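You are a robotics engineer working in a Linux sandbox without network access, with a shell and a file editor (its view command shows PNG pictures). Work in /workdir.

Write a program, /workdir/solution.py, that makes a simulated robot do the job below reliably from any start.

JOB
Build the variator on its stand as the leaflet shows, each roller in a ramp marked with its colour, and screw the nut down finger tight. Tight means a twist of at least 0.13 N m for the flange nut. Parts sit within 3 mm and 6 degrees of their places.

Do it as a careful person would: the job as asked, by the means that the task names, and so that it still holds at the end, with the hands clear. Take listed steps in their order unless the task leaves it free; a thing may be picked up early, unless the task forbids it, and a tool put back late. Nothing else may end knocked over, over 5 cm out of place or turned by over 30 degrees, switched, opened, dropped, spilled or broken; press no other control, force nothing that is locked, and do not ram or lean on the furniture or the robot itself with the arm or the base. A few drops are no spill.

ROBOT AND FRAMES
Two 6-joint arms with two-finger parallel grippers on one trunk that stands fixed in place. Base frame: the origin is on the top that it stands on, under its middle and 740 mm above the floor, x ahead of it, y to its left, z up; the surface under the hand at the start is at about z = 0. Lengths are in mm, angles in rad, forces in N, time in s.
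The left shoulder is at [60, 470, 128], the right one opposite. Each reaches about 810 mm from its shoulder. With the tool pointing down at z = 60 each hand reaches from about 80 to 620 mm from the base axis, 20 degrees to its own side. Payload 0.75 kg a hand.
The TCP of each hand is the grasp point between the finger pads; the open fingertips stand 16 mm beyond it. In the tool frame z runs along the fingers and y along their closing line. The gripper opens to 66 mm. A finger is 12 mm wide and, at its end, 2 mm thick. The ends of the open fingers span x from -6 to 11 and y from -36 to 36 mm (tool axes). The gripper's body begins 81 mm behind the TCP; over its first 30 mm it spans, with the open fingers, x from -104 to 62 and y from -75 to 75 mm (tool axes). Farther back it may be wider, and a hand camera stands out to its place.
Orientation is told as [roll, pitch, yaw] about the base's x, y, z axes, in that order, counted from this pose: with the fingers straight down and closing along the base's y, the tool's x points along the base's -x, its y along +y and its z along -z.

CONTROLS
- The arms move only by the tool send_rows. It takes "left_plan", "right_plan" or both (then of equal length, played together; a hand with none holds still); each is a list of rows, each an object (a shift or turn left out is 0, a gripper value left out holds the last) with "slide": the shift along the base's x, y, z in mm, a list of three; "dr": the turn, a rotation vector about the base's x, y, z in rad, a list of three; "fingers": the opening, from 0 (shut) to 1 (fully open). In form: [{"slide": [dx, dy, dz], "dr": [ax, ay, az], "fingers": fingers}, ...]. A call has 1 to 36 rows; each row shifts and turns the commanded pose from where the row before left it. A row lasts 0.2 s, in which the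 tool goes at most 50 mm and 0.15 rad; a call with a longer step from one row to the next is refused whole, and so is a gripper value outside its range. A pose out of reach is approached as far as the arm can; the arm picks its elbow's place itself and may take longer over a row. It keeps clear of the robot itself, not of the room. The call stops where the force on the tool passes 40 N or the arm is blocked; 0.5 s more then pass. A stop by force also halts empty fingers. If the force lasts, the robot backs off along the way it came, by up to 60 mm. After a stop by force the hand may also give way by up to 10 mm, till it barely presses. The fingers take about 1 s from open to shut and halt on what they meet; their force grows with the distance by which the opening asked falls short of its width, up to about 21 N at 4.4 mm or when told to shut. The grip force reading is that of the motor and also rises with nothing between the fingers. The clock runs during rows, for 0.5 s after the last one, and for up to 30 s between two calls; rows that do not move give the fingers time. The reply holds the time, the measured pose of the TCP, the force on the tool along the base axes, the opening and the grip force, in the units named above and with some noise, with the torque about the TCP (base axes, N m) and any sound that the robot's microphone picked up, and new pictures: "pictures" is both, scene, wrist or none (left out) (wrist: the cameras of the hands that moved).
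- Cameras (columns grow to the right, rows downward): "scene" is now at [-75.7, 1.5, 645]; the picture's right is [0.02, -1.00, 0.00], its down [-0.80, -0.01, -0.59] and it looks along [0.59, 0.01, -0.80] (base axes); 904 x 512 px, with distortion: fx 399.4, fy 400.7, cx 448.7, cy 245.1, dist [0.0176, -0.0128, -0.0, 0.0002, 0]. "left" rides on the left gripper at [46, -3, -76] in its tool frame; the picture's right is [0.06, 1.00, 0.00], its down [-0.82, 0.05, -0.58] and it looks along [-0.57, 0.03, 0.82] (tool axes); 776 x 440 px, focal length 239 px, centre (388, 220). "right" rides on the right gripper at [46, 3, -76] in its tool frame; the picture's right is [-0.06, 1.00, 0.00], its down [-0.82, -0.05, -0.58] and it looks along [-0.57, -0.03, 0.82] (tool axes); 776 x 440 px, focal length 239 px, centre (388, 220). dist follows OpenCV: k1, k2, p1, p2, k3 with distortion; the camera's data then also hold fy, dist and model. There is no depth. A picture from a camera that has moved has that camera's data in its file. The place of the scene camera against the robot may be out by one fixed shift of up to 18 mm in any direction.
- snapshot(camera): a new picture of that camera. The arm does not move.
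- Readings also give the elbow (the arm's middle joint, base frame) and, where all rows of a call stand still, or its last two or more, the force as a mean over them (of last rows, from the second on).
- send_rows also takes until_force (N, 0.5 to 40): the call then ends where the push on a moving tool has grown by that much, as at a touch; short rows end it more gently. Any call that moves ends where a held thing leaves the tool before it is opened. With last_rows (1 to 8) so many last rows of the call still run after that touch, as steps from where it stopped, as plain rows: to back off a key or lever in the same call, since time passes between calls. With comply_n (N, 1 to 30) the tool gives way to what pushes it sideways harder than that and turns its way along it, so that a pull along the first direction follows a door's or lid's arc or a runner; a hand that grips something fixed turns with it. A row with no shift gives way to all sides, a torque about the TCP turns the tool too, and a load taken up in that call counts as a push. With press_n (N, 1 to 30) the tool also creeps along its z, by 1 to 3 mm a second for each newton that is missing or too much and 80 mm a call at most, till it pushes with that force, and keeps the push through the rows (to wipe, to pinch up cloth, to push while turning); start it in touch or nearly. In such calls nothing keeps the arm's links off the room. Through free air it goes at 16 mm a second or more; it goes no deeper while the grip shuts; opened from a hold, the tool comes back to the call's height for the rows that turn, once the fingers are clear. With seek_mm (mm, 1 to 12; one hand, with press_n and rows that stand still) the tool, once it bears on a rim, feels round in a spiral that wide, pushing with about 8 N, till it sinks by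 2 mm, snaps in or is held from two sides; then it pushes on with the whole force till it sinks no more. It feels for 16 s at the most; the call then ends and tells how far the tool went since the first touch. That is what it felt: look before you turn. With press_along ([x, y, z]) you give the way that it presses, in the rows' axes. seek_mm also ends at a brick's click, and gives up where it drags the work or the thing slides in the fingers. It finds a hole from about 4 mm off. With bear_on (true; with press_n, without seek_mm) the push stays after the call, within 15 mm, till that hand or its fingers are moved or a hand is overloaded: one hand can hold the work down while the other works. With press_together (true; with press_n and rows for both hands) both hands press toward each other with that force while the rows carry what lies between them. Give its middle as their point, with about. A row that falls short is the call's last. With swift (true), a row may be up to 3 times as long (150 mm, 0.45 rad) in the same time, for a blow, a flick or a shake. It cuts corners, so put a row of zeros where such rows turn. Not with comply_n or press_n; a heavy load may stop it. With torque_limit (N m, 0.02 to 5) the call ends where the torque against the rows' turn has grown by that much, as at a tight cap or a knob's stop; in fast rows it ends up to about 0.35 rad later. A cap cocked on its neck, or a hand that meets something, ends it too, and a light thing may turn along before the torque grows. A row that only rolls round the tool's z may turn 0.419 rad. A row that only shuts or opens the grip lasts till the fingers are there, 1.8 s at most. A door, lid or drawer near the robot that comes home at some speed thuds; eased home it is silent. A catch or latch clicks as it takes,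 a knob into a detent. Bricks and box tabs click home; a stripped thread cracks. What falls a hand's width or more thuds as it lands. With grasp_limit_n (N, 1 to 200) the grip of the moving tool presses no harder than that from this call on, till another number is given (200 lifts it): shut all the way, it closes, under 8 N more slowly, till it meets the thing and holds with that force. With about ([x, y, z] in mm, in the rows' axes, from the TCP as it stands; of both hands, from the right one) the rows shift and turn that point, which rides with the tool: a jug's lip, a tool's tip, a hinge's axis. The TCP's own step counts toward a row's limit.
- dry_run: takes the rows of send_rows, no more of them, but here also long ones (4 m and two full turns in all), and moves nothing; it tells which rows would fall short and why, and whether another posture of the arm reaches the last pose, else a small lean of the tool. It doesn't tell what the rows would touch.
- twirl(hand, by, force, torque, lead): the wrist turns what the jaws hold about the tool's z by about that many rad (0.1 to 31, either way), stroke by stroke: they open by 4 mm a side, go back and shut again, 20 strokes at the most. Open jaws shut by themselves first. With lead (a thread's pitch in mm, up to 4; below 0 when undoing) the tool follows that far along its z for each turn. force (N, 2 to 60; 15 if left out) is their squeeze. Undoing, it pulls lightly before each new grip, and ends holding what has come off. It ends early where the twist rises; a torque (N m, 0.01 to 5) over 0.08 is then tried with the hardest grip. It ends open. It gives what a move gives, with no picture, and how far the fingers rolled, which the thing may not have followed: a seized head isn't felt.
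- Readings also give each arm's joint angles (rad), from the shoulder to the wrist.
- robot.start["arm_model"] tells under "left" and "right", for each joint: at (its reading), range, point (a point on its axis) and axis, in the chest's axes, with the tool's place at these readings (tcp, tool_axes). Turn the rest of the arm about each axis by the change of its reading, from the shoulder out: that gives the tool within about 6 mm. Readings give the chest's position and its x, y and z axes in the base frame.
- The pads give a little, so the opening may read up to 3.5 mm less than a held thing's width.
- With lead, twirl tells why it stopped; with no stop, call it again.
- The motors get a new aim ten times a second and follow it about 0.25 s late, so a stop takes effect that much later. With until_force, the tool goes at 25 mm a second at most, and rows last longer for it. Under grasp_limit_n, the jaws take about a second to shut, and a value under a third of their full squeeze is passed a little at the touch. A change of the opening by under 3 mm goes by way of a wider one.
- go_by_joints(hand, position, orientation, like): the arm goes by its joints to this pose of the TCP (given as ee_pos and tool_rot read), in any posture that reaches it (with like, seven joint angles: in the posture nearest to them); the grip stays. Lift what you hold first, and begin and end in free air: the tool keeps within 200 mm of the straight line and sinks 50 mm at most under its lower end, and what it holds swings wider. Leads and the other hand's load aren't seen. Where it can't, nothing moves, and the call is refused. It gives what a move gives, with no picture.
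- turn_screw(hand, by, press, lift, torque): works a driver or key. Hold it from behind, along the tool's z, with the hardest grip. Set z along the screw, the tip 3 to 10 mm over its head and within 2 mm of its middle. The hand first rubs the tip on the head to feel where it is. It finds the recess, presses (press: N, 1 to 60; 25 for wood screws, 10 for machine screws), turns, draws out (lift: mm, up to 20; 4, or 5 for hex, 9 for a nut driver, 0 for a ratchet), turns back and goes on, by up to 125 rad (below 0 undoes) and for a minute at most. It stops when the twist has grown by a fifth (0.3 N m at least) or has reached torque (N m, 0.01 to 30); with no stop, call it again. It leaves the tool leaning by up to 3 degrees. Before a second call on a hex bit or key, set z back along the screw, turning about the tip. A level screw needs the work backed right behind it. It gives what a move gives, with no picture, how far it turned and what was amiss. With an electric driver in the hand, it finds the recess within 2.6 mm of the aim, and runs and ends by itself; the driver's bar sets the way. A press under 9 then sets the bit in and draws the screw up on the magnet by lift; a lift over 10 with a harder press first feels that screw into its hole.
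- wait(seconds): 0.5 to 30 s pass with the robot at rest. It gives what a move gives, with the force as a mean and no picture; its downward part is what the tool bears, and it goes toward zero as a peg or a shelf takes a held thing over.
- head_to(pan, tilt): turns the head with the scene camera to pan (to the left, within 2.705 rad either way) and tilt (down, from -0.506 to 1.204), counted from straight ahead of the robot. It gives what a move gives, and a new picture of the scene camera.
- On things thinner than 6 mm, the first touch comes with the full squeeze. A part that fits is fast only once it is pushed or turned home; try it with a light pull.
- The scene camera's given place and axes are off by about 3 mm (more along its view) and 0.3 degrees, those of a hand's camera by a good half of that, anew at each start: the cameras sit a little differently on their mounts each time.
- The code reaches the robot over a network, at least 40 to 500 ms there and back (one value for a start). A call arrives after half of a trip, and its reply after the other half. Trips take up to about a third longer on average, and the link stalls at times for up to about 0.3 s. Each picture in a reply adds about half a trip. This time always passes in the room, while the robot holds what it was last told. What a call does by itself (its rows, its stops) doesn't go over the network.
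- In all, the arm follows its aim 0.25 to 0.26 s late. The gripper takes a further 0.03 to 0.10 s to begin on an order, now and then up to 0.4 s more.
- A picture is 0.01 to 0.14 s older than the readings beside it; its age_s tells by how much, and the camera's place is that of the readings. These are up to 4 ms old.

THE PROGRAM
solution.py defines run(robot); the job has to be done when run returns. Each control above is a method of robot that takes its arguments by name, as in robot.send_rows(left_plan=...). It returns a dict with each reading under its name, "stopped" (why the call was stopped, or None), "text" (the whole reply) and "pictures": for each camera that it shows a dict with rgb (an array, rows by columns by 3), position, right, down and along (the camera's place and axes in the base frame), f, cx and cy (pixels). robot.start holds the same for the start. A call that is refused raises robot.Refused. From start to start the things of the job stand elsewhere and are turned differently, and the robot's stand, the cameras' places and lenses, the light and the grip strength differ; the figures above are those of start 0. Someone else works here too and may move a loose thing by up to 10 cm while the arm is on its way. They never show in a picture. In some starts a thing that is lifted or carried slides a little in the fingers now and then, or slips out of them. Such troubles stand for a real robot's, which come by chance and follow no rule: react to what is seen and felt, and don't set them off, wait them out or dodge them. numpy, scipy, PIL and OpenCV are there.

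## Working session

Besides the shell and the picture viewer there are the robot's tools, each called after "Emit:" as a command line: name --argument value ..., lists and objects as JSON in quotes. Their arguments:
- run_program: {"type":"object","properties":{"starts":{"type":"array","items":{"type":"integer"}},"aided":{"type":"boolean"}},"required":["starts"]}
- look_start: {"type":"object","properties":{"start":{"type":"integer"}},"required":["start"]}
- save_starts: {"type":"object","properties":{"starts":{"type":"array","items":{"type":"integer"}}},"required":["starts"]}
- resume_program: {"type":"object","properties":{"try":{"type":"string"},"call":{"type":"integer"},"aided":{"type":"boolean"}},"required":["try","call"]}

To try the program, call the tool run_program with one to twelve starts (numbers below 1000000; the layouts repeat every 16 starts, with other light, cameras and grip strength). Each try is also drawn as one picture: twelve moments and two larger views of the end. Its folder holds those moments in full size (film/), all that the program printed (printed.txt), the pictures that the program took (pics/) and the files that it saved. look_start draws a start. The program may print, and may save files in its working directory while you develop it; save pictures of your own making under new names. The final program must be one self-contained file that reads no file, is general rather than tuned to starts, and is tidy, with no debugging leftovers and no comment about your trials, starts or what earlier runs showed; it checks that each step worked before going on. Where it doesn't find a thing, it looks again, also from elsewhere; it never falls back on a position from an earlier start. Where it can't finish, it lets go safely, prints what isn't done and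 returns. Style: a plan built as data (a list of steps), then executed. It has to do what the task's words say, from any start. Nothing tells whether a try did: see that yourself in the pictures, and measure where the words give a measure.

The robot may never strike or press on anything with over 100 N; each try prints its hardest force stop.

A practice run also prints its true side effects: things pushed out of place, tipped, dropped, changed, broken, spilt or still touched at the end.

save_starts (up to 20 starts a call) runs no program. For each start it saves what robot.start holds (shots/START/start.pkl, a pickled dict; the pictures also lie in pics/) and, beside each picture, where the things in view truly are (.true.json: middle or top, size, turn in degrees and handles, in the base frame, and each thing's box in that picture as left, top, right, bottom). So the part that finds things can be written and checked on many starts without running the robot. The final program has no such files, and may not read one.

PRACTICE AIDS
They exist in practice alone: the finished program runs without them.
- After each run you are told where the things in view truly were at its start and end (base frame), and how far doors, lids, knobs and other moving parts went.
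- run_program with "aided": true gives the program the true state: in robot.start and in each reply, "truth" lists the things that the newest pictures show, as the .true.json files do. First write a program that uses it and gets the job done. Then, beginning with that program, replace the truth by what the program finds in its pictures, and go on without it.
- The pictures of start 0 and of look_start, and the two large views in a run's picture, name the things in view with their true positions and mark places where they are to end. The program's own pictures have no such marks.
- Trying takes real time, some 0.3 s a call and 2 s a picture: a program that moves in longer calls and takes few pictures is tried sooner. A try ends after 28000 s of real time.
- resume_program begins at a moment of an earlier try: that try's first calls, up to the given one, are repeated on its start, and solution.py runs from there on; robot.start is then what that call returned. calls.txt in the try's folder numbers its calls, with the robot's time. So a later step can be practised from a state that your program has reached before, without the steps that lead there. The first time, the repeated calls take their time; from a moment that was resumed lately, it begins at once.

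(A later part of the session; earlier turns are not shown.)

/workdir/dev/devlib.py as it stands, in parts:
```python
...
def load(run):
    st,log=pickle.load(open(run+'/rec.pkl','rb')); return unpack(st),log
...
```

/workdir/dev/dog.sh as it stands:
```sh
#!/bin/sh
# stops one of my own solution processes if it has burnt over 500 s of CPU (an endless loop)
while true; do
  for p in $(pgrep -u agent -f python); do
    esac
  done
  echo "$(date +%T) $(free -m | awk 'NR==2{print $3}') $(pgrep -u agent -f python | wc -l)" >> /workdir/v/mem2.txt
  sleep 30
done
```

```bash
cd /workdir; python - <<'E'
import pickle,numpy as np
np.set_printoptions(precision=3,suppress=True,linewidth=200)
st,log=pickle.load(open('runs/019_start0/rec.pkl','rb'))
for i in (1,3,7):
    n,a,r=log[i]
    print(i+1,len(a['left_plan']),np.sum([x['slide'] for x in a['left_plan']],0),np.sum([x['dr'] for x in a['left_plan']],0))
    print(r['text'][:900])
print(st['arm_model']['left'])
E
for s in 0 1 2 3 4 5 6 7 8 9 10 11 12 13 14 15 16; do python - <<E
import pickle
s=pickle.load(open('/workdir/shots/$s/start.pkl','rb'))
print($s,s['left_ee_pos'],s['left_joint angles'],s['right_ee_pos'],s['right_joint angles'])
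E
done
```

```text
2 19 [ 39.857 471.715 -23.445] [0. 0. 0.]
t: 3.2
left_ee_pos: [288.9, -0.7, 223.0]
left_tool_rot: [0.026, 0.014, -0.001]
left_wrist_force: [0.2, -0.4, -0.5]
left_wrist_torque: [-0.13, -0.02, -0.03]
left_width: 66.2
left_grasp_force: 0.1
left_joint angles: [1.117, 0.853, 0.0, 0.223, 0.002, 2.094, 1.115]
left_elbow: [177.4, 232.5, 279.0]
left hand out of reach, approached as far as the arm can: row 1 (row 1: the arm is stretched; short by 5.0 mm and 0.0 rad)
right_ee_pos: [329.3, -468.4, 201.0]
right_tool_rot: [0.005, 0.007, 0.003]
right_wrist_force: [1.9, 0.7, 2.3]
right_wrist_torque: [-0.01, 0.24, -0.01]
right_width: 66.1
right_grasp_force: 0.2
right_joint angles: [0.002, -0.286, 0.0, 1.963, 0.005, 1.473, -0.003]
right_elbow: [31.8, -467.3, 432.0]
left joints allow a turn about the tool's z of: [4.014, -1.92]
chest position: [0.1, -0.0, 128.0]
chest axes: [[1.0, 0.0, 0.0], [0.0, 1.0, 0.0], [0.0, 0.0, 1.0]]
head pan, tilt: [0.017
4 26 [-1.169  3.188 -0.316] [ 0.001 -0.011 -0.   ]
t: 9.3
left_ee_pos: [289.3, -1.0, 223.2]
left_tool_rot: [0.025, 0.012, -0.002]
left_wrist_force: [0.5, -1.0, -0.7]
left_wrist_torque: [0.22, 0.13, 0.01]
left_width: 66.2
left_grasp_force: 0.1
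left_joint angles: [1.117, 0.859, 0.0, 0.211, 0.002, 2.1, 1.115]
left_elbow: [175.9, 229.0, 281.3]
left hand out of reach, approached as far as the arm can: row 1 (row 1: the arm is stretched; short by 46.0 mm and 0.0 rad)
right_ee_pos: [329.2, -468.7, 200.6]
right_tool_rot: [0.005, 0.007, 0.003]
right_wrist_force: [0.9, 0.9, 1.5]
right_wrist_torque: [-0.03, 0.18, 0.01]
right_width: 66.1
right_grasp_force: 0.2
right_joint angles: [0.002, -0.286, 0.0, 1.965, 0.005, 1.471, -0.003]
right_elbow: [31.8, -467.3, 432.0]
left joints allow a turn about the tool's z of: [4.014, -1.92]
chest position: [0.1, -0.0, 128.0]
chest axes: [[1.0, 0.0, 0.0], [0.0, 1.0, 0.0], [0.0, 0.0, 1.0]]
head pan, tilt: [0.002, 0.9
8 26 [-1.203  3.145 -0.329] [ 0.001 -0.011  0.   ]
t: 23.4
left_ee_pos: [298.2, 4.5, 222.7]
left_tool_rot: [0.035, 0.005, 0.017]
left_wrist_force: [3.2, 4.5, 2.9]
left_wrist_torque: [0.02, 0.18, -0.05]
left_width: 64.1
left_grasp_force: 0.0
left_joint angles: [1.101, 0.864, 0.0, 0.202, -0.01, 2.108, 1.114]
left_elbow: [183.3, 232.7, 276.1]
left hand out of reach, approached as far as the arm can: row 1 (row 1: the arm is stretched; short by 47.0 mm and 0.0 rad)
right_ee_pos: [275.3, -122.2, 127.3]
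right_tool_rot: [-0.042, -0.133, -0.431]
right_wrist_force: [-5.4, -11.2, -3.1]
right_wrist_torque: [0.18, -0.02, 0.06]
right_width: 66.1
right_grasp_force: 0.1
right_joint angles: [1.082, 0.23, 0.0, 1.616, -0.138, 1.332, 1.55]
right_elbow: [118.4, -356.7, 404.9]
left joints allow a turn about the tool's z of: [1.222, -1.92]
chest position: [0.1, -0.0, 128.0]
chest axes: [[1.0, 0.0, 0.0], [0.0, 1.0, 0.0], [0.0, 0.0, 1.0]]
head pan, tilt: [0.002
{'at': [1.11771, 0.84683, 0.0, 0.23527, 0.00035, 2.08008, 1.11544], 'range': [[-3.05433, 3.05433], [-1.81514, 1.22173], [0.0, 0.0], [0.03491, 3.10669], [-3.05433, 3.05433], [-1.8326, 2.19911], [-3.05433, 3.05433]], 'point': [[60.0, 470.0, -48.0], [60.0, 470.0, 0.0], [60.0, 470.0, 0.0], [175.7, 232.5, 154.1], [253.0, 73.7, 248.0], [291.6, -5.7, 294.9], [290.7, -3.8, 190.2]], 'axis': [[0.0, 0.0, -1.0], [0.8991, 0.4378, 0.0], [0.0, 0.0, 0.0], [0.8991, 0.4378, 0.0], [-0.3866, 0.7939, -0.4694], [0.8991, 0.4376, -0.0003], [0.0093, -0.0185, 0.9998]], 'slides': [False, False, False, False, False, False, False], 'tcp': [289.8, -2.0, 95.2], 'tool_axes': [[-1.0, 0.0015, 0.0086], [0.0016, 0.9998, 0.0185], [-0.0086, 0.0185, -0.9998]]}
0 [289.8, -2.1, 223.1] [1.117, 0.846, 0.0, 0.236, 0.0, 2.08, 1.115] [340.8, -375.0, 259.1] [0.326, -0.197, 0.0, 1.686, 0.0, 1.665, 0.325]
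1 [395.6, 470.7, 222.3] [-0.002, -0.072, 0.0, 1.674, 0.0, 1.548, -0.003] [322.4, -304.7, 228.2] [0.56, -0.159, 0.0, 1.749, 0.002, 1.559, 0.559]
2 [395.4, 469.9, 205.3] [0.003, -0.07, 0.0, 1.73, -0.003, 1.491, 0.003] [358.1, -383.6, 313.6] [0.281, -0.12, 0.0, 1.421, 0.002, 1.852, 0.279]
3 [395.9, 469.7, 204.9] [0.002, -0.068, 0.0, 1.73, -0.002, 1.491, 0.002] [280.8, -310.7, 342.7] [0.627, -0.215, 0.0, 1.415, -0.002, 1.95, 0.63]
4 [395.4, 469.8, 203.9] [0.002, -0.068, 0.0, 1.731, -0.002, 1.491, 0.002] [291.2, -403.4, 323.7] [0.281, -0.339, 0.0, 1.595, -0.002, 1.892, 0.279]
5 [396.6, 470.5, 290.7] [-0.002, -0.049, 0.0, 1.419, 0.002, 1.78, -0.003] [292.5, -369.1, 294.3] [0.41, -0.323, 0.0, 1.684, -0.002, 1.789, 0.407]
6 [290.4, 0.0, 223.6] [1.115, 0.78, 0.0, 0.365, 0.0, 2.012, 1.114] [371.5, -453.4, 312.5] [0.054, -0.117, 0.0, 1.421, -0.002, 1.848, 0.052]
7 [395.8, 469.6, 246.5] [0.002, -0.068, 0.0, 1.59, -0.002, 1.632, 0.002] [318.2, -478.2, 250.6] [-0.031, -0.326, 0.0, 1.833, 0.0, 1.644, -0.033]
8 [395.8, 470.7, 204.3] [-0.002, -0.068, 0.0, 1.73, 0.002, 1.491, -0.003] [336.9, -467.0, 312.4] [0.012, -0.232, 0.0, 1.538, -0.002, 1.845, 0.01]
9 [395.3, 471.0, 204.7] [-0.002, -0.07, 0.0, 1.731, 0.0, 1.489, -0.005] [316.7, -425.2, 317.3] [0.173, -0.281, 0.0, 1.567, -0.002, 1.862, 0.171]
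10 [352.2, 39.0, 223.9] [0.976, 0.745, 0.0, 0.429, 0.0, 1.983, 0.974] [375.5, -366.6, 260.6] [0.318, -0.08, 0.0, 1.555, -0.002, 1.677, 0.314]
11 [395.7, 470.7, 247.7] [-0.002, -0.072, 0.0, 1.588, 0.0, 1.634, -0.005] [387.7, -316.4, 253.0] [0.438, 0.017, 0.0, 1.47, 0.0, 1.665, 0.436]
12 [396.4, 469.9, 247.1] [0.002, -0.07, 0.0, 1.59, -0.003, 1.632, -0.003] [337.7, -378.2, 252.0] [0.321, -0.213, 0.0, 1.724, -0.002, 1.641, 0.319]
13 [395.7, 469.5, 204.1] [0.002, -0.066, 0.0, 1.73, -0.002, 1.491, 0.002] [288.6, -422.4, 354.5] [0.204, -0.323, 0.0, 1.473, 0.002, 2.0, 0.201]
14 [395.6, 469.6, 204.3] [0.002, -0.068, 0.0, 1.73, -0.002, 1.491, 0.002] [284.0, -307.8, 345.6] [0.627, -0.197, 0.0, 1.388, 0.0, 1.96, 0.625]
15 [395.8, 470.8, 204.7] [-0.002, -0.07, 0.0, 1.73, 0.0, 1.489, -0.005] [250.1, -335.9, 357.9] [0.614, -0.321, 0.0, 1.457, 0.0, 2.012, 0.613]
16 [395.6, 469.8, 204.4] [0.002, -0.068, 0.0, 1.73, -0.002, 1.492, 0.002] [327.0, -361.1, 316.2] [0.387, -0.19, 0.0, 1.484, 0.0, 1.857, 0.387]
```

View /workdir/runs/019_start0/film/03_22s.png

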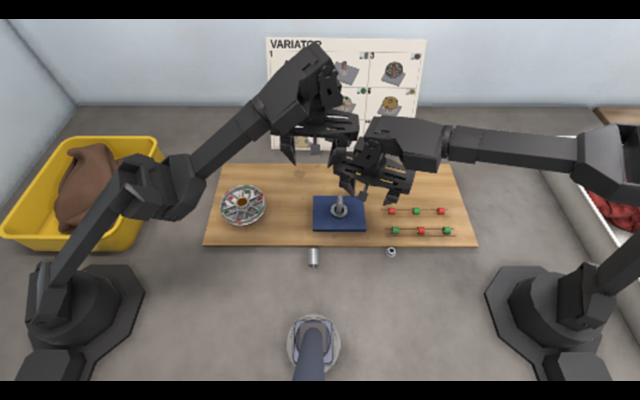

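```bash
cd /workdir; (setsid nohup sh dev/dog.sh >/dev/null 2>&1 &); sed -n '/mount pulley/,/lay_roller/p' runs/019_start7/out.txt | head -75 | cut -c1-220; cat runs/019_start7/printed.txt | head
```

```text
 122  64  mount pulley
 122  64    inspect pulley [349.4 193.7  24.1]
 130  66      #23 sleeved_stand fit[291.3 -60.4   6.6]<t1 y0> sh0.84 n148 d [-1.2 -9.3  6. ]
 130  66      #24 sleeved_stand fit[291.3 -60.4   6.6]<t1 y0> sh0.84 n148 d [ 0. -0.  0.]
 130  66      calibrate ->  [ 0.1 -0.3 -0.2 -1.3  0.2  0. ] [-5.4  6.8  0.8  0.  -0.  -0.1]
 133  67      #25 sleeved_stand fit[293.9 -49.7  10.9]<t0 y0> sh0.96 n139 d [ 1.3  1.3 10.3]
 133  67      #26 sleeved_stand fit[293.9 -49.7  10.9]<t0 y0> sh0.95 n139 d [-0.  0.  0.]
 133  67      calibrate ->  [ 0.2 -0.2 -0.1 -1.3 -0.2  0.1] [-4.2  7.   1.6  0.9 -0.6 -0.3]
 136  68      #27 sleeved_stand fit[292.7 -50.9  11.4]<t0 y-0> sh0.94 n136 d [ 0.2  0.2 10.8]
 136  68      #28 sleeved_stand fit[292.7 -50.9  11.3]<t0 y-0> sh0.93 n136 d [ 0. -0. -0.]
 136  68      calibrate ->  [ 0.4 -0.1 -0.1 -1.4 -0.2  0.3] [-2.8  8.   1.9  0.8 -0.7 -0.3]
 139  69      #29 pulley fit[350.2 193.7  11.8]<t0 y13> sh0.84 n402 d [  0.8  -0.  -12.2]
 139  69    inspect -> (left [350.2 193.7  11.8]<t0 y13>) 
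 139  69    transfer -> ([350.2 193.7  11.8]<t0 y13> [352.5 191.2  47.8]<t0 y-47> [133.8   4.2   0. ]<t0 y-21>) 
 139  69    pick left pulley [350.2 193.7  11.8]<t0 y13> [352.5 191.2  47.8]<t0 y-47>
 143  71      #30 pulley fit[350.5 194.3  11.8]<t0 y13> sh0.81 n323 d [ 0.4  0.6 -0. ]
 152  78      #31 pulley fit[350.6 194.3  12. ]<t0 y13> sh0.78 n299 d [0.  0.  0.2]
 153  79      set_fingers ->  0 w 30.8
 155  80      #32 pulley fit[ 2.9  0.1 35.3]<t0 y-60> sh0.78 n265 d [-0.1  0.   0. ]
 155  80    set_down left [133.8   4.2   0. ]<t0 y-21>
 160  81      #33 pulley fit[ 3.   0.  35.2]<t0 y-60> sh0.82 n265 d [ 0. -0. -0.]
 167  86      set_fingers ->  49 w 48.9
 168  87    inspect pulley [133.8   4.2  14. ]
 177  89      #34 pulley fit[132.2  -1.3   0. ]<t0 y100> sh0.88 n399 d [ -1.6  -5.6 -14. ]
 177  89    inspect -> (right [132.2  -1.3   0. ]<t0 y100>) 
 177  89    pick right pulley [132.2  -1.3   0. ]<t0 y100> [132.5   2.1  36. ]<t0 y85>
 182  91      #35 pulley fit[131.8  -1.2   0.4]<t0 y100> sh0.87 n334 d [-0.4  0.2  0.4]
 190  98      #36 pulley fit[131.6  -1.4   0.4]<t0 y100> sh0.83 n307 d [-0.2 -0.2 -0. ]
 197 104      #37 pulley fit[131.6  -1.5   0.4]<t0 y100> sh0.83 n312 d [ 0.  -0.1  0. ]
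 199 105      set_fingers ->  0 w 31.4
 200 106      FAILED the pulley slipped out of the right hand
 200 106    FAILED the pulley slipped out of the right hand
slide the pulley onto the sleeve: the pulley slipped out of the right hand
 200 106  is_mounted pulley
 203 107    #38 pulley fit[292.7 -53.3  35. ]<t0 y109> sh0.07 n389 d [ 0.1 -2.3  0.3]
 203 107  is_mounted -> False 
 203 107  mount pulley
 203 107    inspect pulley [ 407.1 -336.2   13.6]
 207 108      #39 pulley fit[ 420.  -345.3   -0.5]<t3 y80> sh0.09 n403 d [ 12.8  -9.  -14.1]
 207 108    survey 0
 211 110    survey ->  puley:130,-5;172,2; ramte:423,-342;252,-187; flaut:414,-110;241,-217;295,-216;295,-164; reder:294,-187;294,-311;239,-250; greer:302,-252;243,-313;247,-189;288,-244;
 211 110    inspect pulley [130.4  -5.1  14.6]
 218 111      #40 pulley fit[131.8  -4.2   0.2]<t0 y100> sh0.87 n395 d [  1.4   0.9 -14.3]
 218 111    inspect -> (right [131.8  -4.2   0.2]<t0 y100>) 
 218 111    pick right pulley [131.8  -4.2   0.2]<t0 y100> [132.2  -0.8  36.2]<t0 y85>
 222 113      #41 pulley fit[131.6  -4.4   0.2]<t0 y100> sh0.85 n334 d [-0.2 -0.2 -0. ]
 231 120      #42 pulley fit[131.5  -4.3   0.2]<t0 y100> sh0.84 n313 d [-0.1  0.1 -0.1]
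 233 123      #43 pulley fit[131.4  -4.5   0.3]<t0 y100> sh0.81 n311 d [-0.1 -0.3  0.1]
 235 124      set_fingers ->  0 w 31.4
 237 125      FAILED the pulley slipped out of the right hand
 237 125    FAILED the pulley slipped out of the right hand
slide the pulley onto the sleeve: the pulley slipped out of the right hand
 237 125  is_mounted pulley
 240 126    #44 pulley fit[292.6 -53.   34.6]<t0 y108> sh0.06 n394 d [ 0.  -2.  -0.2]
 240 126  is_mounted -> False 
 240 126  mount pulley
 240 126    inspect pulley [173.    2.3  24. ]
 242 127      #45 pulley fit[148.5   6.9  -0.9]<t1 y40> sh0.18 n403 d [-24.5   4.5 -24.8]
 242 127    survey 0
 249 129    survey ->  puley:129,-7;175,-4; ramte:422,-342;252,-187; flaut:414,-110;241,-217;295,-215;294,-163; reder:292,-187;294,-311;239,-250;308,-189; greer:302,-252;247,-189;243,-313;288,-244;
 249 129    inspect pulley [129.5  -8.   14.7]
 256 130      #46 pulley fit[130.6  -7.1   0.2]<t0 y100> sh0.87 n395 d [  1.1   0.9 -14.4]
 256 130    inspect -> (right [130.6  -7.1   0.2]<t0 y100>) 
 256 130    pick right pulley [130.6  -7.1   0.2]<t0 y100> [130.9  -3.7  36.2]<t0 y85>
 260 132      #47 pulley fit[130.5  -7.2   0.4]<t0 y100> sh0.83 n336 d [-0.1 -0.2  0.2]
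 269 139      #48 pulley fit[130.4  -7.    0.2]<t0 y100> sh0.83 n312 d [-0.1  0.2 -0.2]
 270 140      set_fingers ->  0 w 31.4
 272 141      #49 pulley fit[ 4.  -0.1 35.3]<t0 y-15> sh0.86 n267 d [ 0.5 -0.1 -0. ]
 276 142    #50 pulley fit[ 3.   0.2 37.2]<t2 y-15> sh0.21 n272 d [-1.   0.4  1.8]
 276 142    #51 pulley fit[ 4.1 -0.1 40.8]<t0 y-13> sh0.84 n274 d [ 9.8  0.  10.6]
 276 142    #52 sleeved_stand fit[292.5 -51.1  10.6]<t0 y0> sh0.00 n0 d [0. 0. 0.]
 285 148    lower [292.5 -51.1  34.8]<t0 y30>
 299 156    lower ->  gap -1.2 [([295.0, -59.0, 49.0], 150.0, 0)]
 300 158    set_fingers ->  44 w 44.4
 302 159  is_mounted pulley
```

```bash
cd /workdir; awk '$2>=238 && $2<=384' runs/019_start13/out.txt | cut -c1-220
```

```text
 504 238      #88 plate fit[ 3.3 -0.  30.1]<t0 y-45> sh0.54 n101 d [-0. -0.  0.]
 510 239    #89 plate fit[ 3.3  0.  30. ]<t0 y-46> sh0.57 n101 d [ 0.   0.  -0.1]
 510 239    #90 pulley fit[310.3 -56.3  33.1]<t0 y30> sh0.00 n0 d [0. 0. 0.]
 521 245    lower [310.3 -56.3  52.5]<t0 y150>
 529 250      #91 plate fit[ 3.8 -0.  30. ]<t1 y-46> sh0.65 n106 d [ 0.5 -0.1 -0.1]
 529 250      feel_in [310.3 -56.3  52.5]<t0 y150> 9.85
 576 271        FAILED the ramp plate does not go in
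 576 271      FAILED the ramp plate does not go in
 579 272    #92 plate fit[ 4.1  0.1 29.6]<t1 y-46> sh0.51 n100 d [ 0.3  0.1 -0.4]
 579 272    #93 pulley fit[310.3 -56.3  33.1]<t0 y30> sh0.00 n0 d [0. 0. 0.]
 590 278    lower [310.3 -56.3  52.5]<t0 y150>
 598 283      #94 plate fit[ 4.3  0.1 29.3]<t1 y-46> sh0.56 n100 d [ 0.2  0.  -0.3]
 598 283      feel_in [310.3 -56.3  52.5]<t0 y150> 9.08
 647 304        FAILED the ramp plate does not go in
 647 304      FAILED the ramp plate does not go in
 650 305    #95 plate fit[ 3.8  0.1 29. ]<t1 y-45> sh0.56 n100 d [-0.6  0.  -0.3]
 650 305    #96 pulley fit[310.3 -56.3  33.1]<t0 y30> sh0.00 n0 d [0. 0. 0.]
 661 311    lower [310.3 -56.3  52.5]<t0 y150>
 669 316      #97 plate fit[ 3.9  0.2 29.3]<t1 y-45> sh0.50 n107 d [0.2 0.  0.2]
 669 316      feel_in [310.3 -56.3  52.5]<t0 y150> 8.70
 718 337        FAILED the ramp plate does not go in
 718 337      FAILED the ramp plate does not go in
 721 338    FAILED the ramp plate does not go in
 721 338  mount ramp plate
 721 338    put_aside right
 721 338      set_down right [127.6 -95.    0. ]<t0 y125>
 726 339        #98 plate fit[ 4.   0.1 29.2]<t2 y-45> sh0.72 n106 d [ 0.  -0.1 -0.1]
 732 343        set_fingers ->  45 w 45.0
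 734 344    inspect ramp plate [127.6 -95.   10.3]
 736 345      #99 ramp plate fit[127.  -93.9   0.6]<t1 y18> sh0.96 n162 d [-0.6  1.1 -9.7]
 736 345    inspect -> (right [127.  -93.9   0.6]<t1 y18>) 
 736 345    pick right ramp plate [127.  -93.9   0.6]<t1 y18> [127.8 -90.8  31. ]<t1 y78>
 741 347      #100 plate fit[126.7 -94.    0.6]<t0 y17> sh0.94 n139 d [-0.3 -0.1  0. ]
 743 349      #101 plate fit[126.7 -94.2   0.6]<t0 y18> sh0.95 n133 d [ 0.  -0.2  0.1]
 745 350      set_fingers ->  0 w 26.8
 747 351      #102 plate fit[ 3.7  0.1 29.7]<t0 y60> sh0.92 n118 d [0. 0. 0.]
 752 352    #103 plate fit[ 3.7  0.1 29.8]<t0 y60> sh0.78 n118 d [-0.   0.   0.2]
 752 352    #104 pulley fit[310.3 -56.3  33.1]<t0 y30> sh0.00 n0 d [0. 0. 0.]
 762 358    lower [310.3 -56.3  52.5]<t0 y30>
 773 364      #105 plate fit[ 4.   0.  29.7]<t1 y60> sh0.74 n118 d [ 0.3 -0.1 -0.2]
 773 364      feel_in [310.3 -56.3  52.5]<t0 y30> 7.47
 777 366    lower ->  gap 1.2 [([296.0, -59.0, 65.0], 150.0, 1)]
 780 368    set_fingers ->  40 w 40.1
 782 369  is_mounted ramp plate
 785 370    #106 plate fit[310.1 -55.   53.3]<t0 y30> sh0.82 n164 d [-0.2  1.3  0.8]
 785 370    #107 covered_pulley fit[309.7 -55.6  52.9]<t0 y30> sh0.55 n304 d [-0.6  0.7  0.4]
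 785 370  is_mounted -> True 
 785 370  start_nut
 785 370    inspect flange nut [ 453.5 -169.4   15.9]
 788 371      #108 flange nut fit[ 455.4 -171.3    7.1]<t0 y-1> sh0.99 n73 d [ 1.9 -1.8 -8.8]
 788 371    inspect -> (right [ 455.4 -171.3    7.1]<t0 y-1>) 
 788 371    pick right flange nut [ 455.4 -171.3    7.1]<t0 y-1> [ 455.5 -170.2   27.8]<t0 y89>
 794 373      #109 nut fit[ 455.7 -171.1    7.3]<t1 y-4> sh0.94 n70 d [0.2 0.2 0.1]
 801 378      #110 nut fit[ 455.3 -171.1    7.2]<t1 y-4> sh0.93 n70 d [-0.3 -0.  -0.1]
 803 379      set_fingers ->  0 w 16.1
 805 380      #111 nut fit[ 1.6 -0.1 21. ]<t1 y90> sh0.73 n44 d [-0.  -0.1  0.3]
 810 381    #112 nut fit[ 0.6 -0.  21.9]<t2 y90> sh0.83 n46 d [-0.9  0.1  0.9]
 810 381    #113 covered_pulley fit[310.  -55.7  53.2]<t0 y30> sh0.69 n200 d [ 0.3 -0.1  0.3]
```

```bash
cd /workdir; cat > dev/rd.py <<'E'
import pickle,sys,glob,numpy as np
np.set_printoptions(precision=1,suppress=True,linewidth=200)
run,a,b=sys.argv[1],int(sys.argv[2]),int(sys.argv[3]); side=sys.argv[4] if len(sys.argv)>4 else 'right'; what=sys.argv[5] if len(sys.argv)>5 else None
st,log=pickle.load(open(f'runs/{run}/rec.pkl','rb'))
for i in range(a-1,b):
    n,ar,r=log[i]
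    if 't' not in r or side+'_ee_pos' not in r: print(i+1,n); continue
    rows=ar.get(side+'_plan',[])
    tr=[(t['name'],t['centre'],t.get('yaw'),t.get('tilt')) for t in r.get('truth',[]) if what and any(w in t['name'] for w in what.split(','))]
    extra=[l for l in r['text'].split('\n') if not l.startswith(('t:','left_','right_','chest','head','left joints','right joints'))]
    print(i+1,n[:4],len(rows),r['t'],np.array(r[side+'_ee_pos']),'F',np.array(r[side+'_wrist_force']),'Tz',r[side+'_wrist_torque'][2],'w',r[side+'_width'],'g',r[side+'_grasp_force'],tr or '',str(extra)[:150] if extra and 'pic' not in extra[0] else '')
E
python dev/rd.py 019_start7 78 81 left pulley; python dev/rd.py 019_start7 104 107 right pulley; python dev/rd.py 019_start7 123 126 right pulley;  python dev/rd.py 019_start7 139 143 right pulley; echo; python dev/rd.py 019_start25 250 256 right plate; grep -A22 "mount ramp" runs/019_start25/out.txt | head -40 | cut -c1-200
```

```text
78 snapshot
79 send 1 153.6 [354.6 184.8  43.6] F [ 1.7 -2.2 -0.3] Tz -0.01 w 30.8 g 33.3 [('variator pulley', [353.0, 185.0, 24.0], -107.0, 0)] 
80 send 6 155.4 [353.5 185.5  62.3] F [-2.2  1.6 -4.9] Tz 0.02 w 30.8 g 33.4 [('variator pulley', [352.0, 186.0, 43.0], -107.0, 0)] 
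81 send 22 160.4 [137.   -4.8  42.5] F [-0.2  3.6 -3. ] Tz 0.0 w 30.8 g 32.7 [('variator pulley', [136.0, -4.0, 26.0], -141.0, 0)] 
104 snapshot
105 send 1 199.0 [130.6  -8.8  39.1] F [ 0.   5.3 -0.2] Tz 0.0 w 31.4 g 32.8 [('variator pulley', [134.0, -11.0, 14.0], -140.0, 0)] 
106 send 6 200.9 [129.4 -10.3  60.7] F [-0.2 -2.4 -3.1] Tz 0.04 w 0.0 g 25.1 [('variator pulley', [134.0, -14.0, 14.0], -140.0, 0)] 
107 send 11 203.9 [285.1 -74.9 106.9] F [-0.4  2.9 -2. ] Tz 0.02 w 65.5 g 0.0 [('variator pulley', [134.0, -14.0, 14.0], -140.0, 0)] 
123 snapshot
124 send 1 235.2 [131.  -12.2  38.6] F [1.  9.3 1.2] Tz 0.01 w 31.4 g 33.0 [('variator pulley', [135.0, -14.0, 14.0], -140.0, 0)] 
125 send 6 237.0 [129.1 -13.8  57.8] F [ 1.5  4.5 -0.9] Tz -0.02 w 24.1 g 0.1 [('variator pulley', [133.0, -17.0, 14.0], -140.0, 0)] 
126 send 11 240.0 [282.4 -77.2 113.3] F [0.5 2.  1.3] Tz -0.02 w 66.1 g 0.0 [('variator pulley', [133.0, -17.0, 14.0], -140.0, 0)] 
139 snapshot
140 send 1 270.3 [130.2 -13.3  38.7] F [ 0.2  7.4 -0.3] Tz 0.02 w 31.4 g 33.3 [('variator pulley', [134.0, -17.0, 14.0], -140.0, 0)] 
141 send 6 272.1 [130.4 -13.7  56.2] F [ 1.9 12.1 -2.3] Tz -0.03 w 31.4 g 32.5 [('variator pulley', [134.0, -17.0, 32.0], -140.0, 0)] 
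142 send 18 276.3 [293.6 -61.7 139.6] F [-1.2 -1.3 -3.5] Tz 0.0 w 31.0 g 32.9 [('variator pulley', [294.0, -62.0, 110.0], 148.0, 1)] 
143 send 4 278.3 [295.7 -58.8 135. ] F [ 3.1  5.4 -1.6] Tz 0.04 w 31.0 g 32.8 [('variator pulley', [296.0, -60.0, 106.0], 150.0, 0)] 

250 send 4 508.6 [ 155.4 -164.3   29.3] F [ 0.4  6.2 -2.4] Tz -0.01 w 45.6 g 0.0 [('ramp plate', [156.0, -170.0, 11.0], -160.0, 0)] 
251 send 4 510.1 [ 156.4 -162.9   31.4] F [0.9 1.1 0. ] Tz -0.02 w 45.6 g 0.0 [('ramp plate', [156.0, -170.0, 11.0], -160.0, 0)] 
252 send 4 511.6 [ 155.7 -163.7   30.6] F [-0.1 -2.3 -2.3] Tz -0.04 w 45.6 g 0.1 [('ramp plate', [156.0, -170.0, 11.0], -160.0, 0)] 
253 snapshot
254 send 1 513.3 [ 155.4 -163.9   30.8] F [-0.6  0.  -0.1] Tz -0.05 w 27.8 g 20.0 [('ramp plate', [156.0, -170.0, 11.0], -160.0, 0)] 
255 send 6 515.8 [ 155.9 -163.4   53.2] F [0.7 1.6 1.1] Tz 0.02 w 0.2 g 15.7 [('ramp plate', [155.0, -171.0, 11.0], -160.0, 0)] ['stopped in row 6 (right hand): the held thing left the tool; the commanded pose is now the measured one']
256 send 10 518.6 [286.8 -70.  107.1] F [-3.  -4.6 -2.8] Tz 0.03 w 66.0 g 0.1 [('ramp plate', [155.0, -171.0, 11.0], -160.0, 0)] 
 494 244  mount ramp plate
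 494 244    inspect ramp plate [ 152.7 -173.7   10.7]
 498 245      #89 ramp plate fit[ 153.4 -173.7    0.2]<t0 y80> sh0.95 n170 d [  0.7  -0.  -10.5]
 498 245    inspect -> (right [ 153.4 -173.7    0.2]<t0 y80>) 
 498 245    pick right ramp plate [ 153.4 -173.7    0.2]<t0 y80> [ 154.9 -170.7   30.6]<t0 y65>
 503 247      #90 plate fit[ 153.7 -173.3    0.4]<t0 y80> sh0.93 n127 d [0.3 0.4 0.2]
 511 253      #91 plate fit[ 153.5 -173.5    0.5]<t0 y80> sh0.94 n123 d [-0.2 -0.1  0.1]
 513 254      set_fingers ->  0 w 27.8
 515 255      STOPPED stopped in row 6 (right hand): the held thing left the tool; the commanded pose is now the measured one
 515 255      FAILED the ramp plate slipped out of the right hand
 515 255    FAILED the ramp plate slipped out of the right hand
set the ramp plate on, its slides over the ribs: the ramp plate slipped out of the right hand
 515 255  is_mounted ramp plate
 518 256    #92 plate fit[295.  -63.1  53.6]<t0 y147> sh0.20 n166 d [1.  0.7 0.7]
 518 256  is_mounted -> False 
 518 256  mount ramp plate
 518 256    inspect ramp plate [ 256.5 -351.2   10. ]
 521 257      #93 ramp plate fit[ 252.  -342.5    2.7]<t4 y8> sh0.17 n163 d [-4.5  8.7 -7.3]
 521 257    survey 0
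 526 259    survey ->  ramte:152,-174;385,-93; flaut:400,-79;236,-118;240,-208;229,-6; reder: greer:
 526 259    inspect ramp plate [ 152.1 -174.3   10.7]
 531 260      #94 ramp plate fit[ 153.1 -174.1    0.3]<t0 y80> sh0.95 n168 d [  1.    0.3 -10.4]
 531 260    inspect -> (right [ 153.1 -174.1    0.3]<t0 y80>) 
 531 260    pick right ramp plate [ 153.1 -174.1    0.3]<t0 y80> [ 153.7 -170.8   30.7]<t0 y80>
 536 262      #95 plate fit[ 153.  -174.1    0.7]<t0 y80> sh0.93 n141 d [-0.1 -0.   0.4]
 544 268      #96 plate fit[ 153.1 -174.3    0.6]<t0 y80> sh0.92 n134 d [ 0.1 -0.2 -0.2]
 546 269      set_fingers ->  0 w 26.9
 548 270      #97 plate fit[ 3.4 -0.  30.5]<t0 y0> sh0.85 n114 d [ 0.2 -0.   0. ]
 552 271    #98 plate fit[ 3.4  0.  30.5]<t0 y0> sh0.75 n114 d [-0.  0.  0.]
 552 271    #99 pulley fit[294.  -63.8  33.5]<t0 y32> sh0.00 n0 d [0. 0. 0.]
 561 277    lower [294.  -63.8  52.9]<t0 y32>
 569 282      #100 plate fit[ 3.2  0.1 30.5]<t1 y-0> sh0.74 n114 d [-0.1  0.1 -0. ]
 569 282      feel_in [294.  -63.8  52.9]<t0 y32> 8.56
 576 285    lower ->  gap 1.0 [([295.0, -60.0, 65.0], 152.0, 1)]
 578 287    set_fingers ->  40 w 39.9
 580 288  is_mounted ramp plate
 582 289    #101 plate fit[293.6 -63.4  53.3]<t0 y32> sh0.80 n163 d [-0.4  0.4  0.4]
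 582 289    #102 covered_pulley fit[293.5 -63.8  53.3]<t0 y32> sh0.77 n300 d [-0.5 -0.   0.4]
```

```bash
cd /workdir; python dev/rd.py 019_start25 385 418 right nut,stand; python dev/rd.py 019_start13 458 480 right nut,stand
```

```text
385 send 4 803.5 [294.2 -54.7  97.1] F [ 3.5  5.3 -0.4] Tz -0.01 w 30.3 g 0.0 [('flange nut', [296.0, -58.0, 83.0], 56.0, 0), ('variator stand', [296.0, -58.0, 49.0], -90.0, 0)] 
386 send 1 804.6 [295.1 -55.3  96.9] F [3.9 6.3 1.4] Tz -0.04 w 16.3 g 20.1 [('flange nut', [296.0, -58.0, 83.0], 56.0, 0), ('variator stand', [296.0, -58.0, 49.0], -90.0, 0)] 
387 send 29 811.1 [295.1 -56.   97.1] F [ 2.4  3.5 -0.3] Tz 0.07 w 16.3 g 19.8 [('flange nut', [296.0, -59.0, 82.0], -59.0, 0), ('variator stand', [296.0, -59.0, 49.0], -90.0, 0)] 
388 send 29 818.8 [293.8 -55.9  96.5] F [5.7 8.4 7.7] Tz 0.24 w 17.2 g 20.0 [('flange nut', [296.0, -58.0, 82.0], -164.0, 0), ('variator stand', [296.0, -58.0, 49.0], -90.0, 0)] 
389 send 2 820.0 [293.7 -55.8  96.5] F [4.4 8.3 4.2] Tz 0.29 w 17.3 g 20.2 [('flange nut', [296.0, -58.0, 82.0], -164.0, 0), ('variator stand', [296.0, -58.0, 49.0], -90.0, 0)] 
390 send 2 821.1 [293.5 -55.7  96.5] F [1.2 2.3 0.3] Tz 0.24 w 17.4 g 19.9 [('flange nut', [296.0, -58.0, 82.0], -165.0, 0), ('variator stand', [296.0, -58.0, 49.0], -90.0, 0)] 
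391 send 2 822.2 [293.3 -55.6  96.5] F [2.2 3.2 0.1] Tz 0.23 w 17.5 g 20.4 [('flange nut', [296.0, -58.0, 82.0], -165.0, 0), ('variator stand', [296.0, -58.0, 49.0], -90.0, 0)] 
392 send 2 823.3 [292.9 -55.5  96.5] F [1.6 2.4 0.1] Tz 0.2 w 17.6 g 20.0 [('flange nut', [296.0, -58.0, 82.0], -166.0, 0), ('variator stand', [296.0, -58.0, 49.0], -90.0, 0)] 
393 send 2 824.5 [292.8 -55.4  96.5] F [-2.3 -2.3  0.8] Tz 0.23 w 17.7 g 19.8 [('flange nut', [296.0, -58.0, 82.0], -166.0, 0), ('variator stand', [296.0, -58.0, 49.0], -90.0, 0)] 
394 send 2 825.6 [292.5 -55.2  96.6] F [2.4 4.4 1. ] Tz 0.23 w 17.8 g 20.4 [('flange nut', [296.0, -58.0, 82.0], -166.0, 0), ('variator stand', [296.0, -58.0, 49.0], -90.0, 0)] 
395 send 2 826.7 [292.4 -55.1  96.6] F [-2.7 -3.3 -0.5] Tz 0.18 w 17.6 g 20.0 [('flange nut', [296.0, -58.0, 82.0], -166.0, 0), ('variator stand', [296.0, -58.0, 49.0], -90.0, 0)] 
396 send 2 827.8 [292.4 -54.9  96.7] F [-0.1  2.   0. ] Tz 0.16 w 17.6 g 20.0 [('flange nut', [296.0, -58.0, 82.0], -167.0, 0), ('variator stand', [296.0, -58.0, 49.0], -90.0, 0)] 
397 send 1 828.8 [292.3 -55.2  96.5] F [ 7.  11.9  5. ] Tz 0.04 w 18.1 g 19.9 [('flange nut', [296.0, -58.0, 82.0], -167.0, 0), ('variator stand', [296.0, -58.0, 49.0], -90.0, 0)] 
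398 send 1 829.9 [292.2 -54.7  95.3] F [ 6.2 10.7  1.8] Tz 0.01 w 30.4 g 0.0 [('flange nut', [296.0, -58.0, 82.0], -167.0, 0), ('variator stand', [296.0, -58.0, 49.0], -90.0, 0)] 
399 send 11 832.8 [292.9 -55.1 102.2] F [4.1 6.8 4.5] Tz -0.04 w 30.4 g 0.1 [('flange nut', [296.0, -58.0, 82.0], -167.0, 0), ('variator stand', [296.0, -58.0, 49.0], -90.0, 0)] 
400 send 10 835.7 [294.1 -56.2  95.6] F [2.5 5.4 0.3] Tz 0.05 w 30.4 g 0.0 [('flange nut', [296.0, -58.0, 82.0], -167.0, 0), ('variator stand', [296.0, -58.0, 49.0], -90.0, 0)] 
401 send 4 837.3 [295.8 -55.5  95.5] F [4.7 7.5 0.6] Tz 0.0 w 30.4 g 0.0 [('flange nut', [296.0, -58.0, 82.0], -167.0, 0), ('variator stand', [296.0, -58.0, 49.0], -90.0, 0)] 
402 send 4 838.8 [293.  -54.1  97. ] F [3.6 5.2 0.6] Tz -0.11 w 30.4 g 0.1 [('flange nut', [296.0, -58.0, 82.0], -167.0, 0), ('variator stand', [296.0, -58.0, 49.0], -90.0, 0)] 
403 send 4 840.3 [296.8 -56.3  96.9] F [ 2.4  3.3 -1. ] Tz 0.02 w 30.4 g 0.0 [('flange nut', [296.0, -58.0, 82.0], -167.0, 0), ('variator stand', [296.0, -58.0, 49.0], -90.0, 0)] 
404 send 4 841.8 [295.1 -56.7  97.5] F [-1.9 -3.3 -1.9] Tz 0.04 w 30.4 g 0.0 [('flange nut', [296.0, -58.0, 82.0], -167.0, 0), ('variator stand', [296.0, -58.0, 49.0], -90.0, 0)] 
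405 send 4 843.4 [294.  -55.6  98. ] F [-1.1 -1.1 -1.1] Tz -0.02 w 30.4 g 0.0 [('flange nut', [296.0, -58.0, 82.0], -167.0, 0), ('variator stand', [296.0, -58.0, 49.0], -90.0, 0)] 
406 send 1 844.5 [294.2 -55.4  98.1] F [-1.5 -1.6  0.1] Tz -0.07 w 16.6 g 20.0 [('flange nut', [296.0, -58.0, 82.0], -167.0, 0), ('variator stand', [296.0, -58.0, 49.0], -90.0, 0)] 
407 send 29 846.0 [294.3 -55.1  98.2] F [-2.2 -4.   0.3] Tz 0.02 w 16.4 g 19.9 [('flange nut', [296.0, -58.0, 82.0], -167.0, 0), ('variator stand', [296.0, -58.0, 49.0], -90.0, 0)] ['stopped in row 4 (right hand): the torque grew by the amount asked; the commanded pose is now the measured one']
408 send 2 847.1 [294.3 -55.1  98.2] F [-2.4 -3.2 -0.4] Tz 0.25 w 16.4 g 19.9 [('flange nut', [296.0, -58.0, 82.0], -167.0, 0), ('variator stand', [296.0, -58.0, 49.0], -90.0, 0)] 
409 send 2 848.2 [294.4 -55.1  98.2] F [-2.  -5.7 -0.4] Tz 0.3 w 16.5 g 19.7 [('flange nut', [296.0, -58.0, 82.0], -168.0, 0), ('variator stand', [296.0, -58.0, 49.0], -90.0, 0)] 
410 send 2 849.4 [294.5 -55.2  98.2] F [-3.3 -4.7 -0.1] Tz 0.31 w 16.6 g 20.0 [('flange nut', [296.0, -58.0, 82.0], -168.0, 0), ('variator stand', [296.0, -58.0, 49.0], -90.0, 0)] 
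411 send 2 850.5 [294.5 -55.2  98.2] F [2.9 5.3 3.9] Tz 0.25 w 16.6 g 19.8 [('flange nut', [296.0, -58.0, 82.0], -168.0, 0), ('variator stand', [296.0, -58.0, 49.0], -90.0, 0)] 
412 send 2 851.6 [294.6 -55.3  98.2] F [ -4.6 -10.5  -0.9] Tz 0.25 w 17.3 g 20.0 [('flange nut', [296.0, -58.0, 82.0], -169.0, 0), ('variator stand', [296.0, -58.0, 49.0], -90.0, 0)] 
413 send 2 852.8 [294.8 -55.4  98.2] F [-0.1 -0.6  0.5] Tz 0.29 w 17.0 g 20.0 [('flange nut', [296.0, -58.0, 82.0], -169.0, 0), ('variator stand', [296.0, -58.0, 49.0], -90.0, 0)] 
414 send 2 853.9 [295.  -55.5  98.2] F [4.4 6.7 3.5] Tz 0.28 w 17.2 g 20.0 [('flange nut', [296.0, -58.0, 82.0], -170.0, 0), ('variator stand', [296.0, -58.0, 49.0], -90.0, 0)] 
415 send 2 855.0 [295.1 -55.7  98.2] F [-2.7 -8.7 -1.9] Tz 0.25 w 17.3 g 20.1 [('flange nut', [296.0, -58.0, 82.0], -170.0, 0), ('variator stand', [296.0, -58.0, 49.0], -90.0, 0)] 
416 send 1 855.9 [295.1 -56.1  98.1] F [ 7.1 12.5  0.8] Tz 0.1 w 17.3 g 20.5 [('flange nut', [296.0, -58.0, 82.0], -170.0, 0), ('variator stand', [296.0, -58.0, 49.0], -90.0, 0)] 
417 send 1 857.0 [295.  -55.3  98.2] F [ 6.4 12.1 -0.5] Tz 0.02 w 30.3 g 0.1 [('flange nut', [296.0, -58.0, 82.0], -170.0, 0), ('variator stand', [296.0, -58.0, 49.0], -90.0, 0)] 
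418 send 6 859.0 [294.6 -55.8 129.8] F [-1.9 -3.8 -3.7] Tz 0.02 w 30.3 g 0.0 [('flange nut', [296.0, -58.0, 82.0], -170.0, 0), ('variator stand', [296.0, -58.0, 49.0], -90.0, 0)] 
458 send 29 1004.1 [295.6 -61.4 101.4] F [-5.  -9.2 -0.1] Tz 0.01 w 15.9 g 26.8 [('flange nut', [297.0, -57.0, 82.0], -67.0, 0), ('variator stand', [297.0, -57.0, 49.0], -90.0, 0)] 
459 send 29 1011.7 [295.3 -60.7 101.1] F [6. 9. 7.] Tz 0.33 w 16.0 g 27.3 [('flange nut', [297.0, -57.0, 82.0], -178.0, 0), ('variator stand', [297.0, -57.0, 49.0], -90.0, 0)] 
460 send 2 1013.0 [295.3 -60.7 101. ] F [ 0.  -0.2 -0.1] Tz 0.23 w 16.5 g 26.9 [('flange nut', [297.0, -57.0, 82.0], -179.0, 0), ('variator stand', [297.0, -57.0, 49.0], -90.0, 0)] 
461 send 2 1014.2 [295.3 -60.7 101.1] F [2.5 4.6 0.8] Tz 0.32 w 16.5 g 27.2 [('flange nut', [297.0, -57.0, 82.0], 180.0, 0), ('variator stand', [297.0, -57.0, 49.0], -90.0, 0)] 
462 send 2 1015.5 [295.3 -60.6 101. ] F [ 7.6 10.6  7.4] Tz 0.35 w 16.6 g 27.2 [('flange nut', [297.0, -57.0, 82.0], 179.0, 0), ('variator stand', [297.0, -57.0, 49.0], -90.0, 0)] 
463 send 2 1016.9 [295.1 -60.6 101. ] F [3.9 4.5 0.4] Tz 0.31 w 16.6 g 27.1 [('flange nut', [297.0, -57.0, 82.0], 178.0, 0), ('variator stand', [297.0, -57.0, 49.0], -90.0, 0)] 
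464 send 2 1018.4 [295.1 -60.4 101. ] F [2.8 3.8 5.5] Tz 0.31 w 16.5 g 27.2 [('flange nut', [297.0, -57.0, 82.0], 177.0, 0), ('variator stand', [297.0, -57.0, 49.0], -90.0, 0)] 
465 send 2 1019.8 [294.9 -60.3 101. ] F [4.  3.7 4.9] Tz 0.36 w 16.7 g 26.6 [('flange nut', [297.0, -57.0, 82.0], 177.0, 0), ('variator stand', [297.0, -57.0, 49.0], -90.0, 0)] 
466 send 2 1021.1 [294.8 -60.2 101. ] F [-0.4  0.4 -0.1] Tz 0.29 w 16.8 g 26.9 [('flange nut', [297.0, -57.0, 82.0], 176.0, 0), ('variator stand', [297.0, -57.0, 49.0], -90.0, 0)] 
467 send 2 1022.4 [294.5 -59.7 100.8] F [ 1.   2.4 -1.1] Tz 0.27 w 16.3 g 27.0 [('flange nut', [297.0, -57.0, 82.0], 176.0, 0), ('variator stand', [297.0, -57.0, 49.0], -90.0, 0)] 
468 send 1 1023.5 [295.1 -59.8 101.4] F [7.  8.7 6.8] Tz 0.13 w 16.3 g 27.2 [('flange nut', [297.0, -57.0, 82.0], 175.0, 0), ('variator stand', [297.0, -57.0, 49.0], -90.0, 0)] 
469 send 1 1024.8 [295.9 -58.3 100.6] F [ 5.9 10.   2.4] Tz 0.09 w 29.6 g 0.1 [('flange nut', [297.0, -57.0, 82.0], 175.0, 0), ('variator stand', [297.0, -57.0, 49.0], -90.0, 0)] 
470 send 11 1027.8 [294.5 -58.4  98.1] F [ 7.6 12.6  1. ] Tz 0.02 w 29.7 g 0.1 [('flange nut', [297.0, -57.0, 82.0], 175.0, 0), ('variator stand', [297.0, -57.0, 49.0], -90.0, 0)] 
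471 send 5 1030.0 [296.2 -59.8  98.4] F [3.7 4.9 0.3] Tz -0.03 w 29.6 g 0.0 [('flange nut', [297.0, -57.0, 82.0], 175.0, 0), ('variator stand', [297.0, -57.0, 49.0], -90.0, 0)] 
472 send 4 1031.7 [295.9 -60.9  99.3] F [-0.7 -1.6 -1.9] Tz -0.04 w 29.6 g 0.1 [('flange nut', [297.0, -57.0, 82.0], 175.0, 0), ('variator stand', [297.0, -57.0, 49.0], -90.0, 0)] 
473 send 1 1033.2 [295.8 -60.6  99.5] F [-1.9 -4.8 -0.6] Tz -0.09 w 16.7 g 26.7 [('flange nut', [297.0, -57.0, 82.0], 175.0, 0), ('variator stand', [297.0, -57.0, 49.0], -90.0, 0)] 
474 send 29 1034.9 [295.1 -60.5  99.8] F [4.3 4.2 3.2] Tz 0.05 w 16.2 g 26.9 [('flange nut', [297.0, -57.0, 82.0], 175.0, 0), ('variator stand', [297.0, -57.0, 49.0], -90.0, 0)] ['stopped in row 5 (right hand): the torque grew by the amount asked; the commanded pose is now the measured one']
475 send 2 1036.2 [295.1 -60.5  99.8] F [-1.  -1.8  0.2] Tz 0.26 w 16.2 g 27.1 [('flange nut', [297.0, -57.0, 82.0], 175.0, 0), ('variator stand', [297.0, -57.0, 49.0], -90.0, 0)] 
476 send 2 1037.5 [295.1 -60.5  99.8] F [0.6 0.2 0.4] Tz 0.33 w 16.3 g 26.9 [('flange nut', [297.0, -57.0, 82.0], 175.0, 0), ('variator stand', [297.0, -57.0, 49.0], -90.0, 0)] 
477 send 2 1038.8 [295.1 -60.4  99.8] F [ 0.9  0.1 -1.1] Tz 0.37 w 16.8 g 26.8 [('flange nut', [297.0, -57.0, 82.0], 174.0, 0), ('variator stand', [297.0, -57.0, 49.0], -90.0, 0)] 
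478 send 1 1039.8 [295.4 -60.5 100.8] F [-10.6 -15.3 -15.6] Tz 0.06 w 16.4 g 26.9 [('flange nut', [297.0, -57.0, 82.0], 174.0, 0), ('variator stand', [297.0, -57.0, 49.0], -90.0, 0)] 
479 send 1 1041.1 [296.6 -58.8 103.9] F [-3.2 -5.1 -4.5] Tz -0.01 w 30.3 g 0.0 [('flange nut', [297.0, -57.0, 82.0], 174.0, 0), ('variator stand', [297.0, -57.0, 49.0], -90.0, 0)] 
480 send 6 1043.2 [299.7 -55.2 137.4] F [1.6 4.4 1.3] Tz -0.01 w 30.3 g 0.1 [('flange nut', [297.0, -57.0, 82.0], 174.0, 0), ('variator stand', [297.0, -57.0, 49.0], -90.0, 0)] 
```

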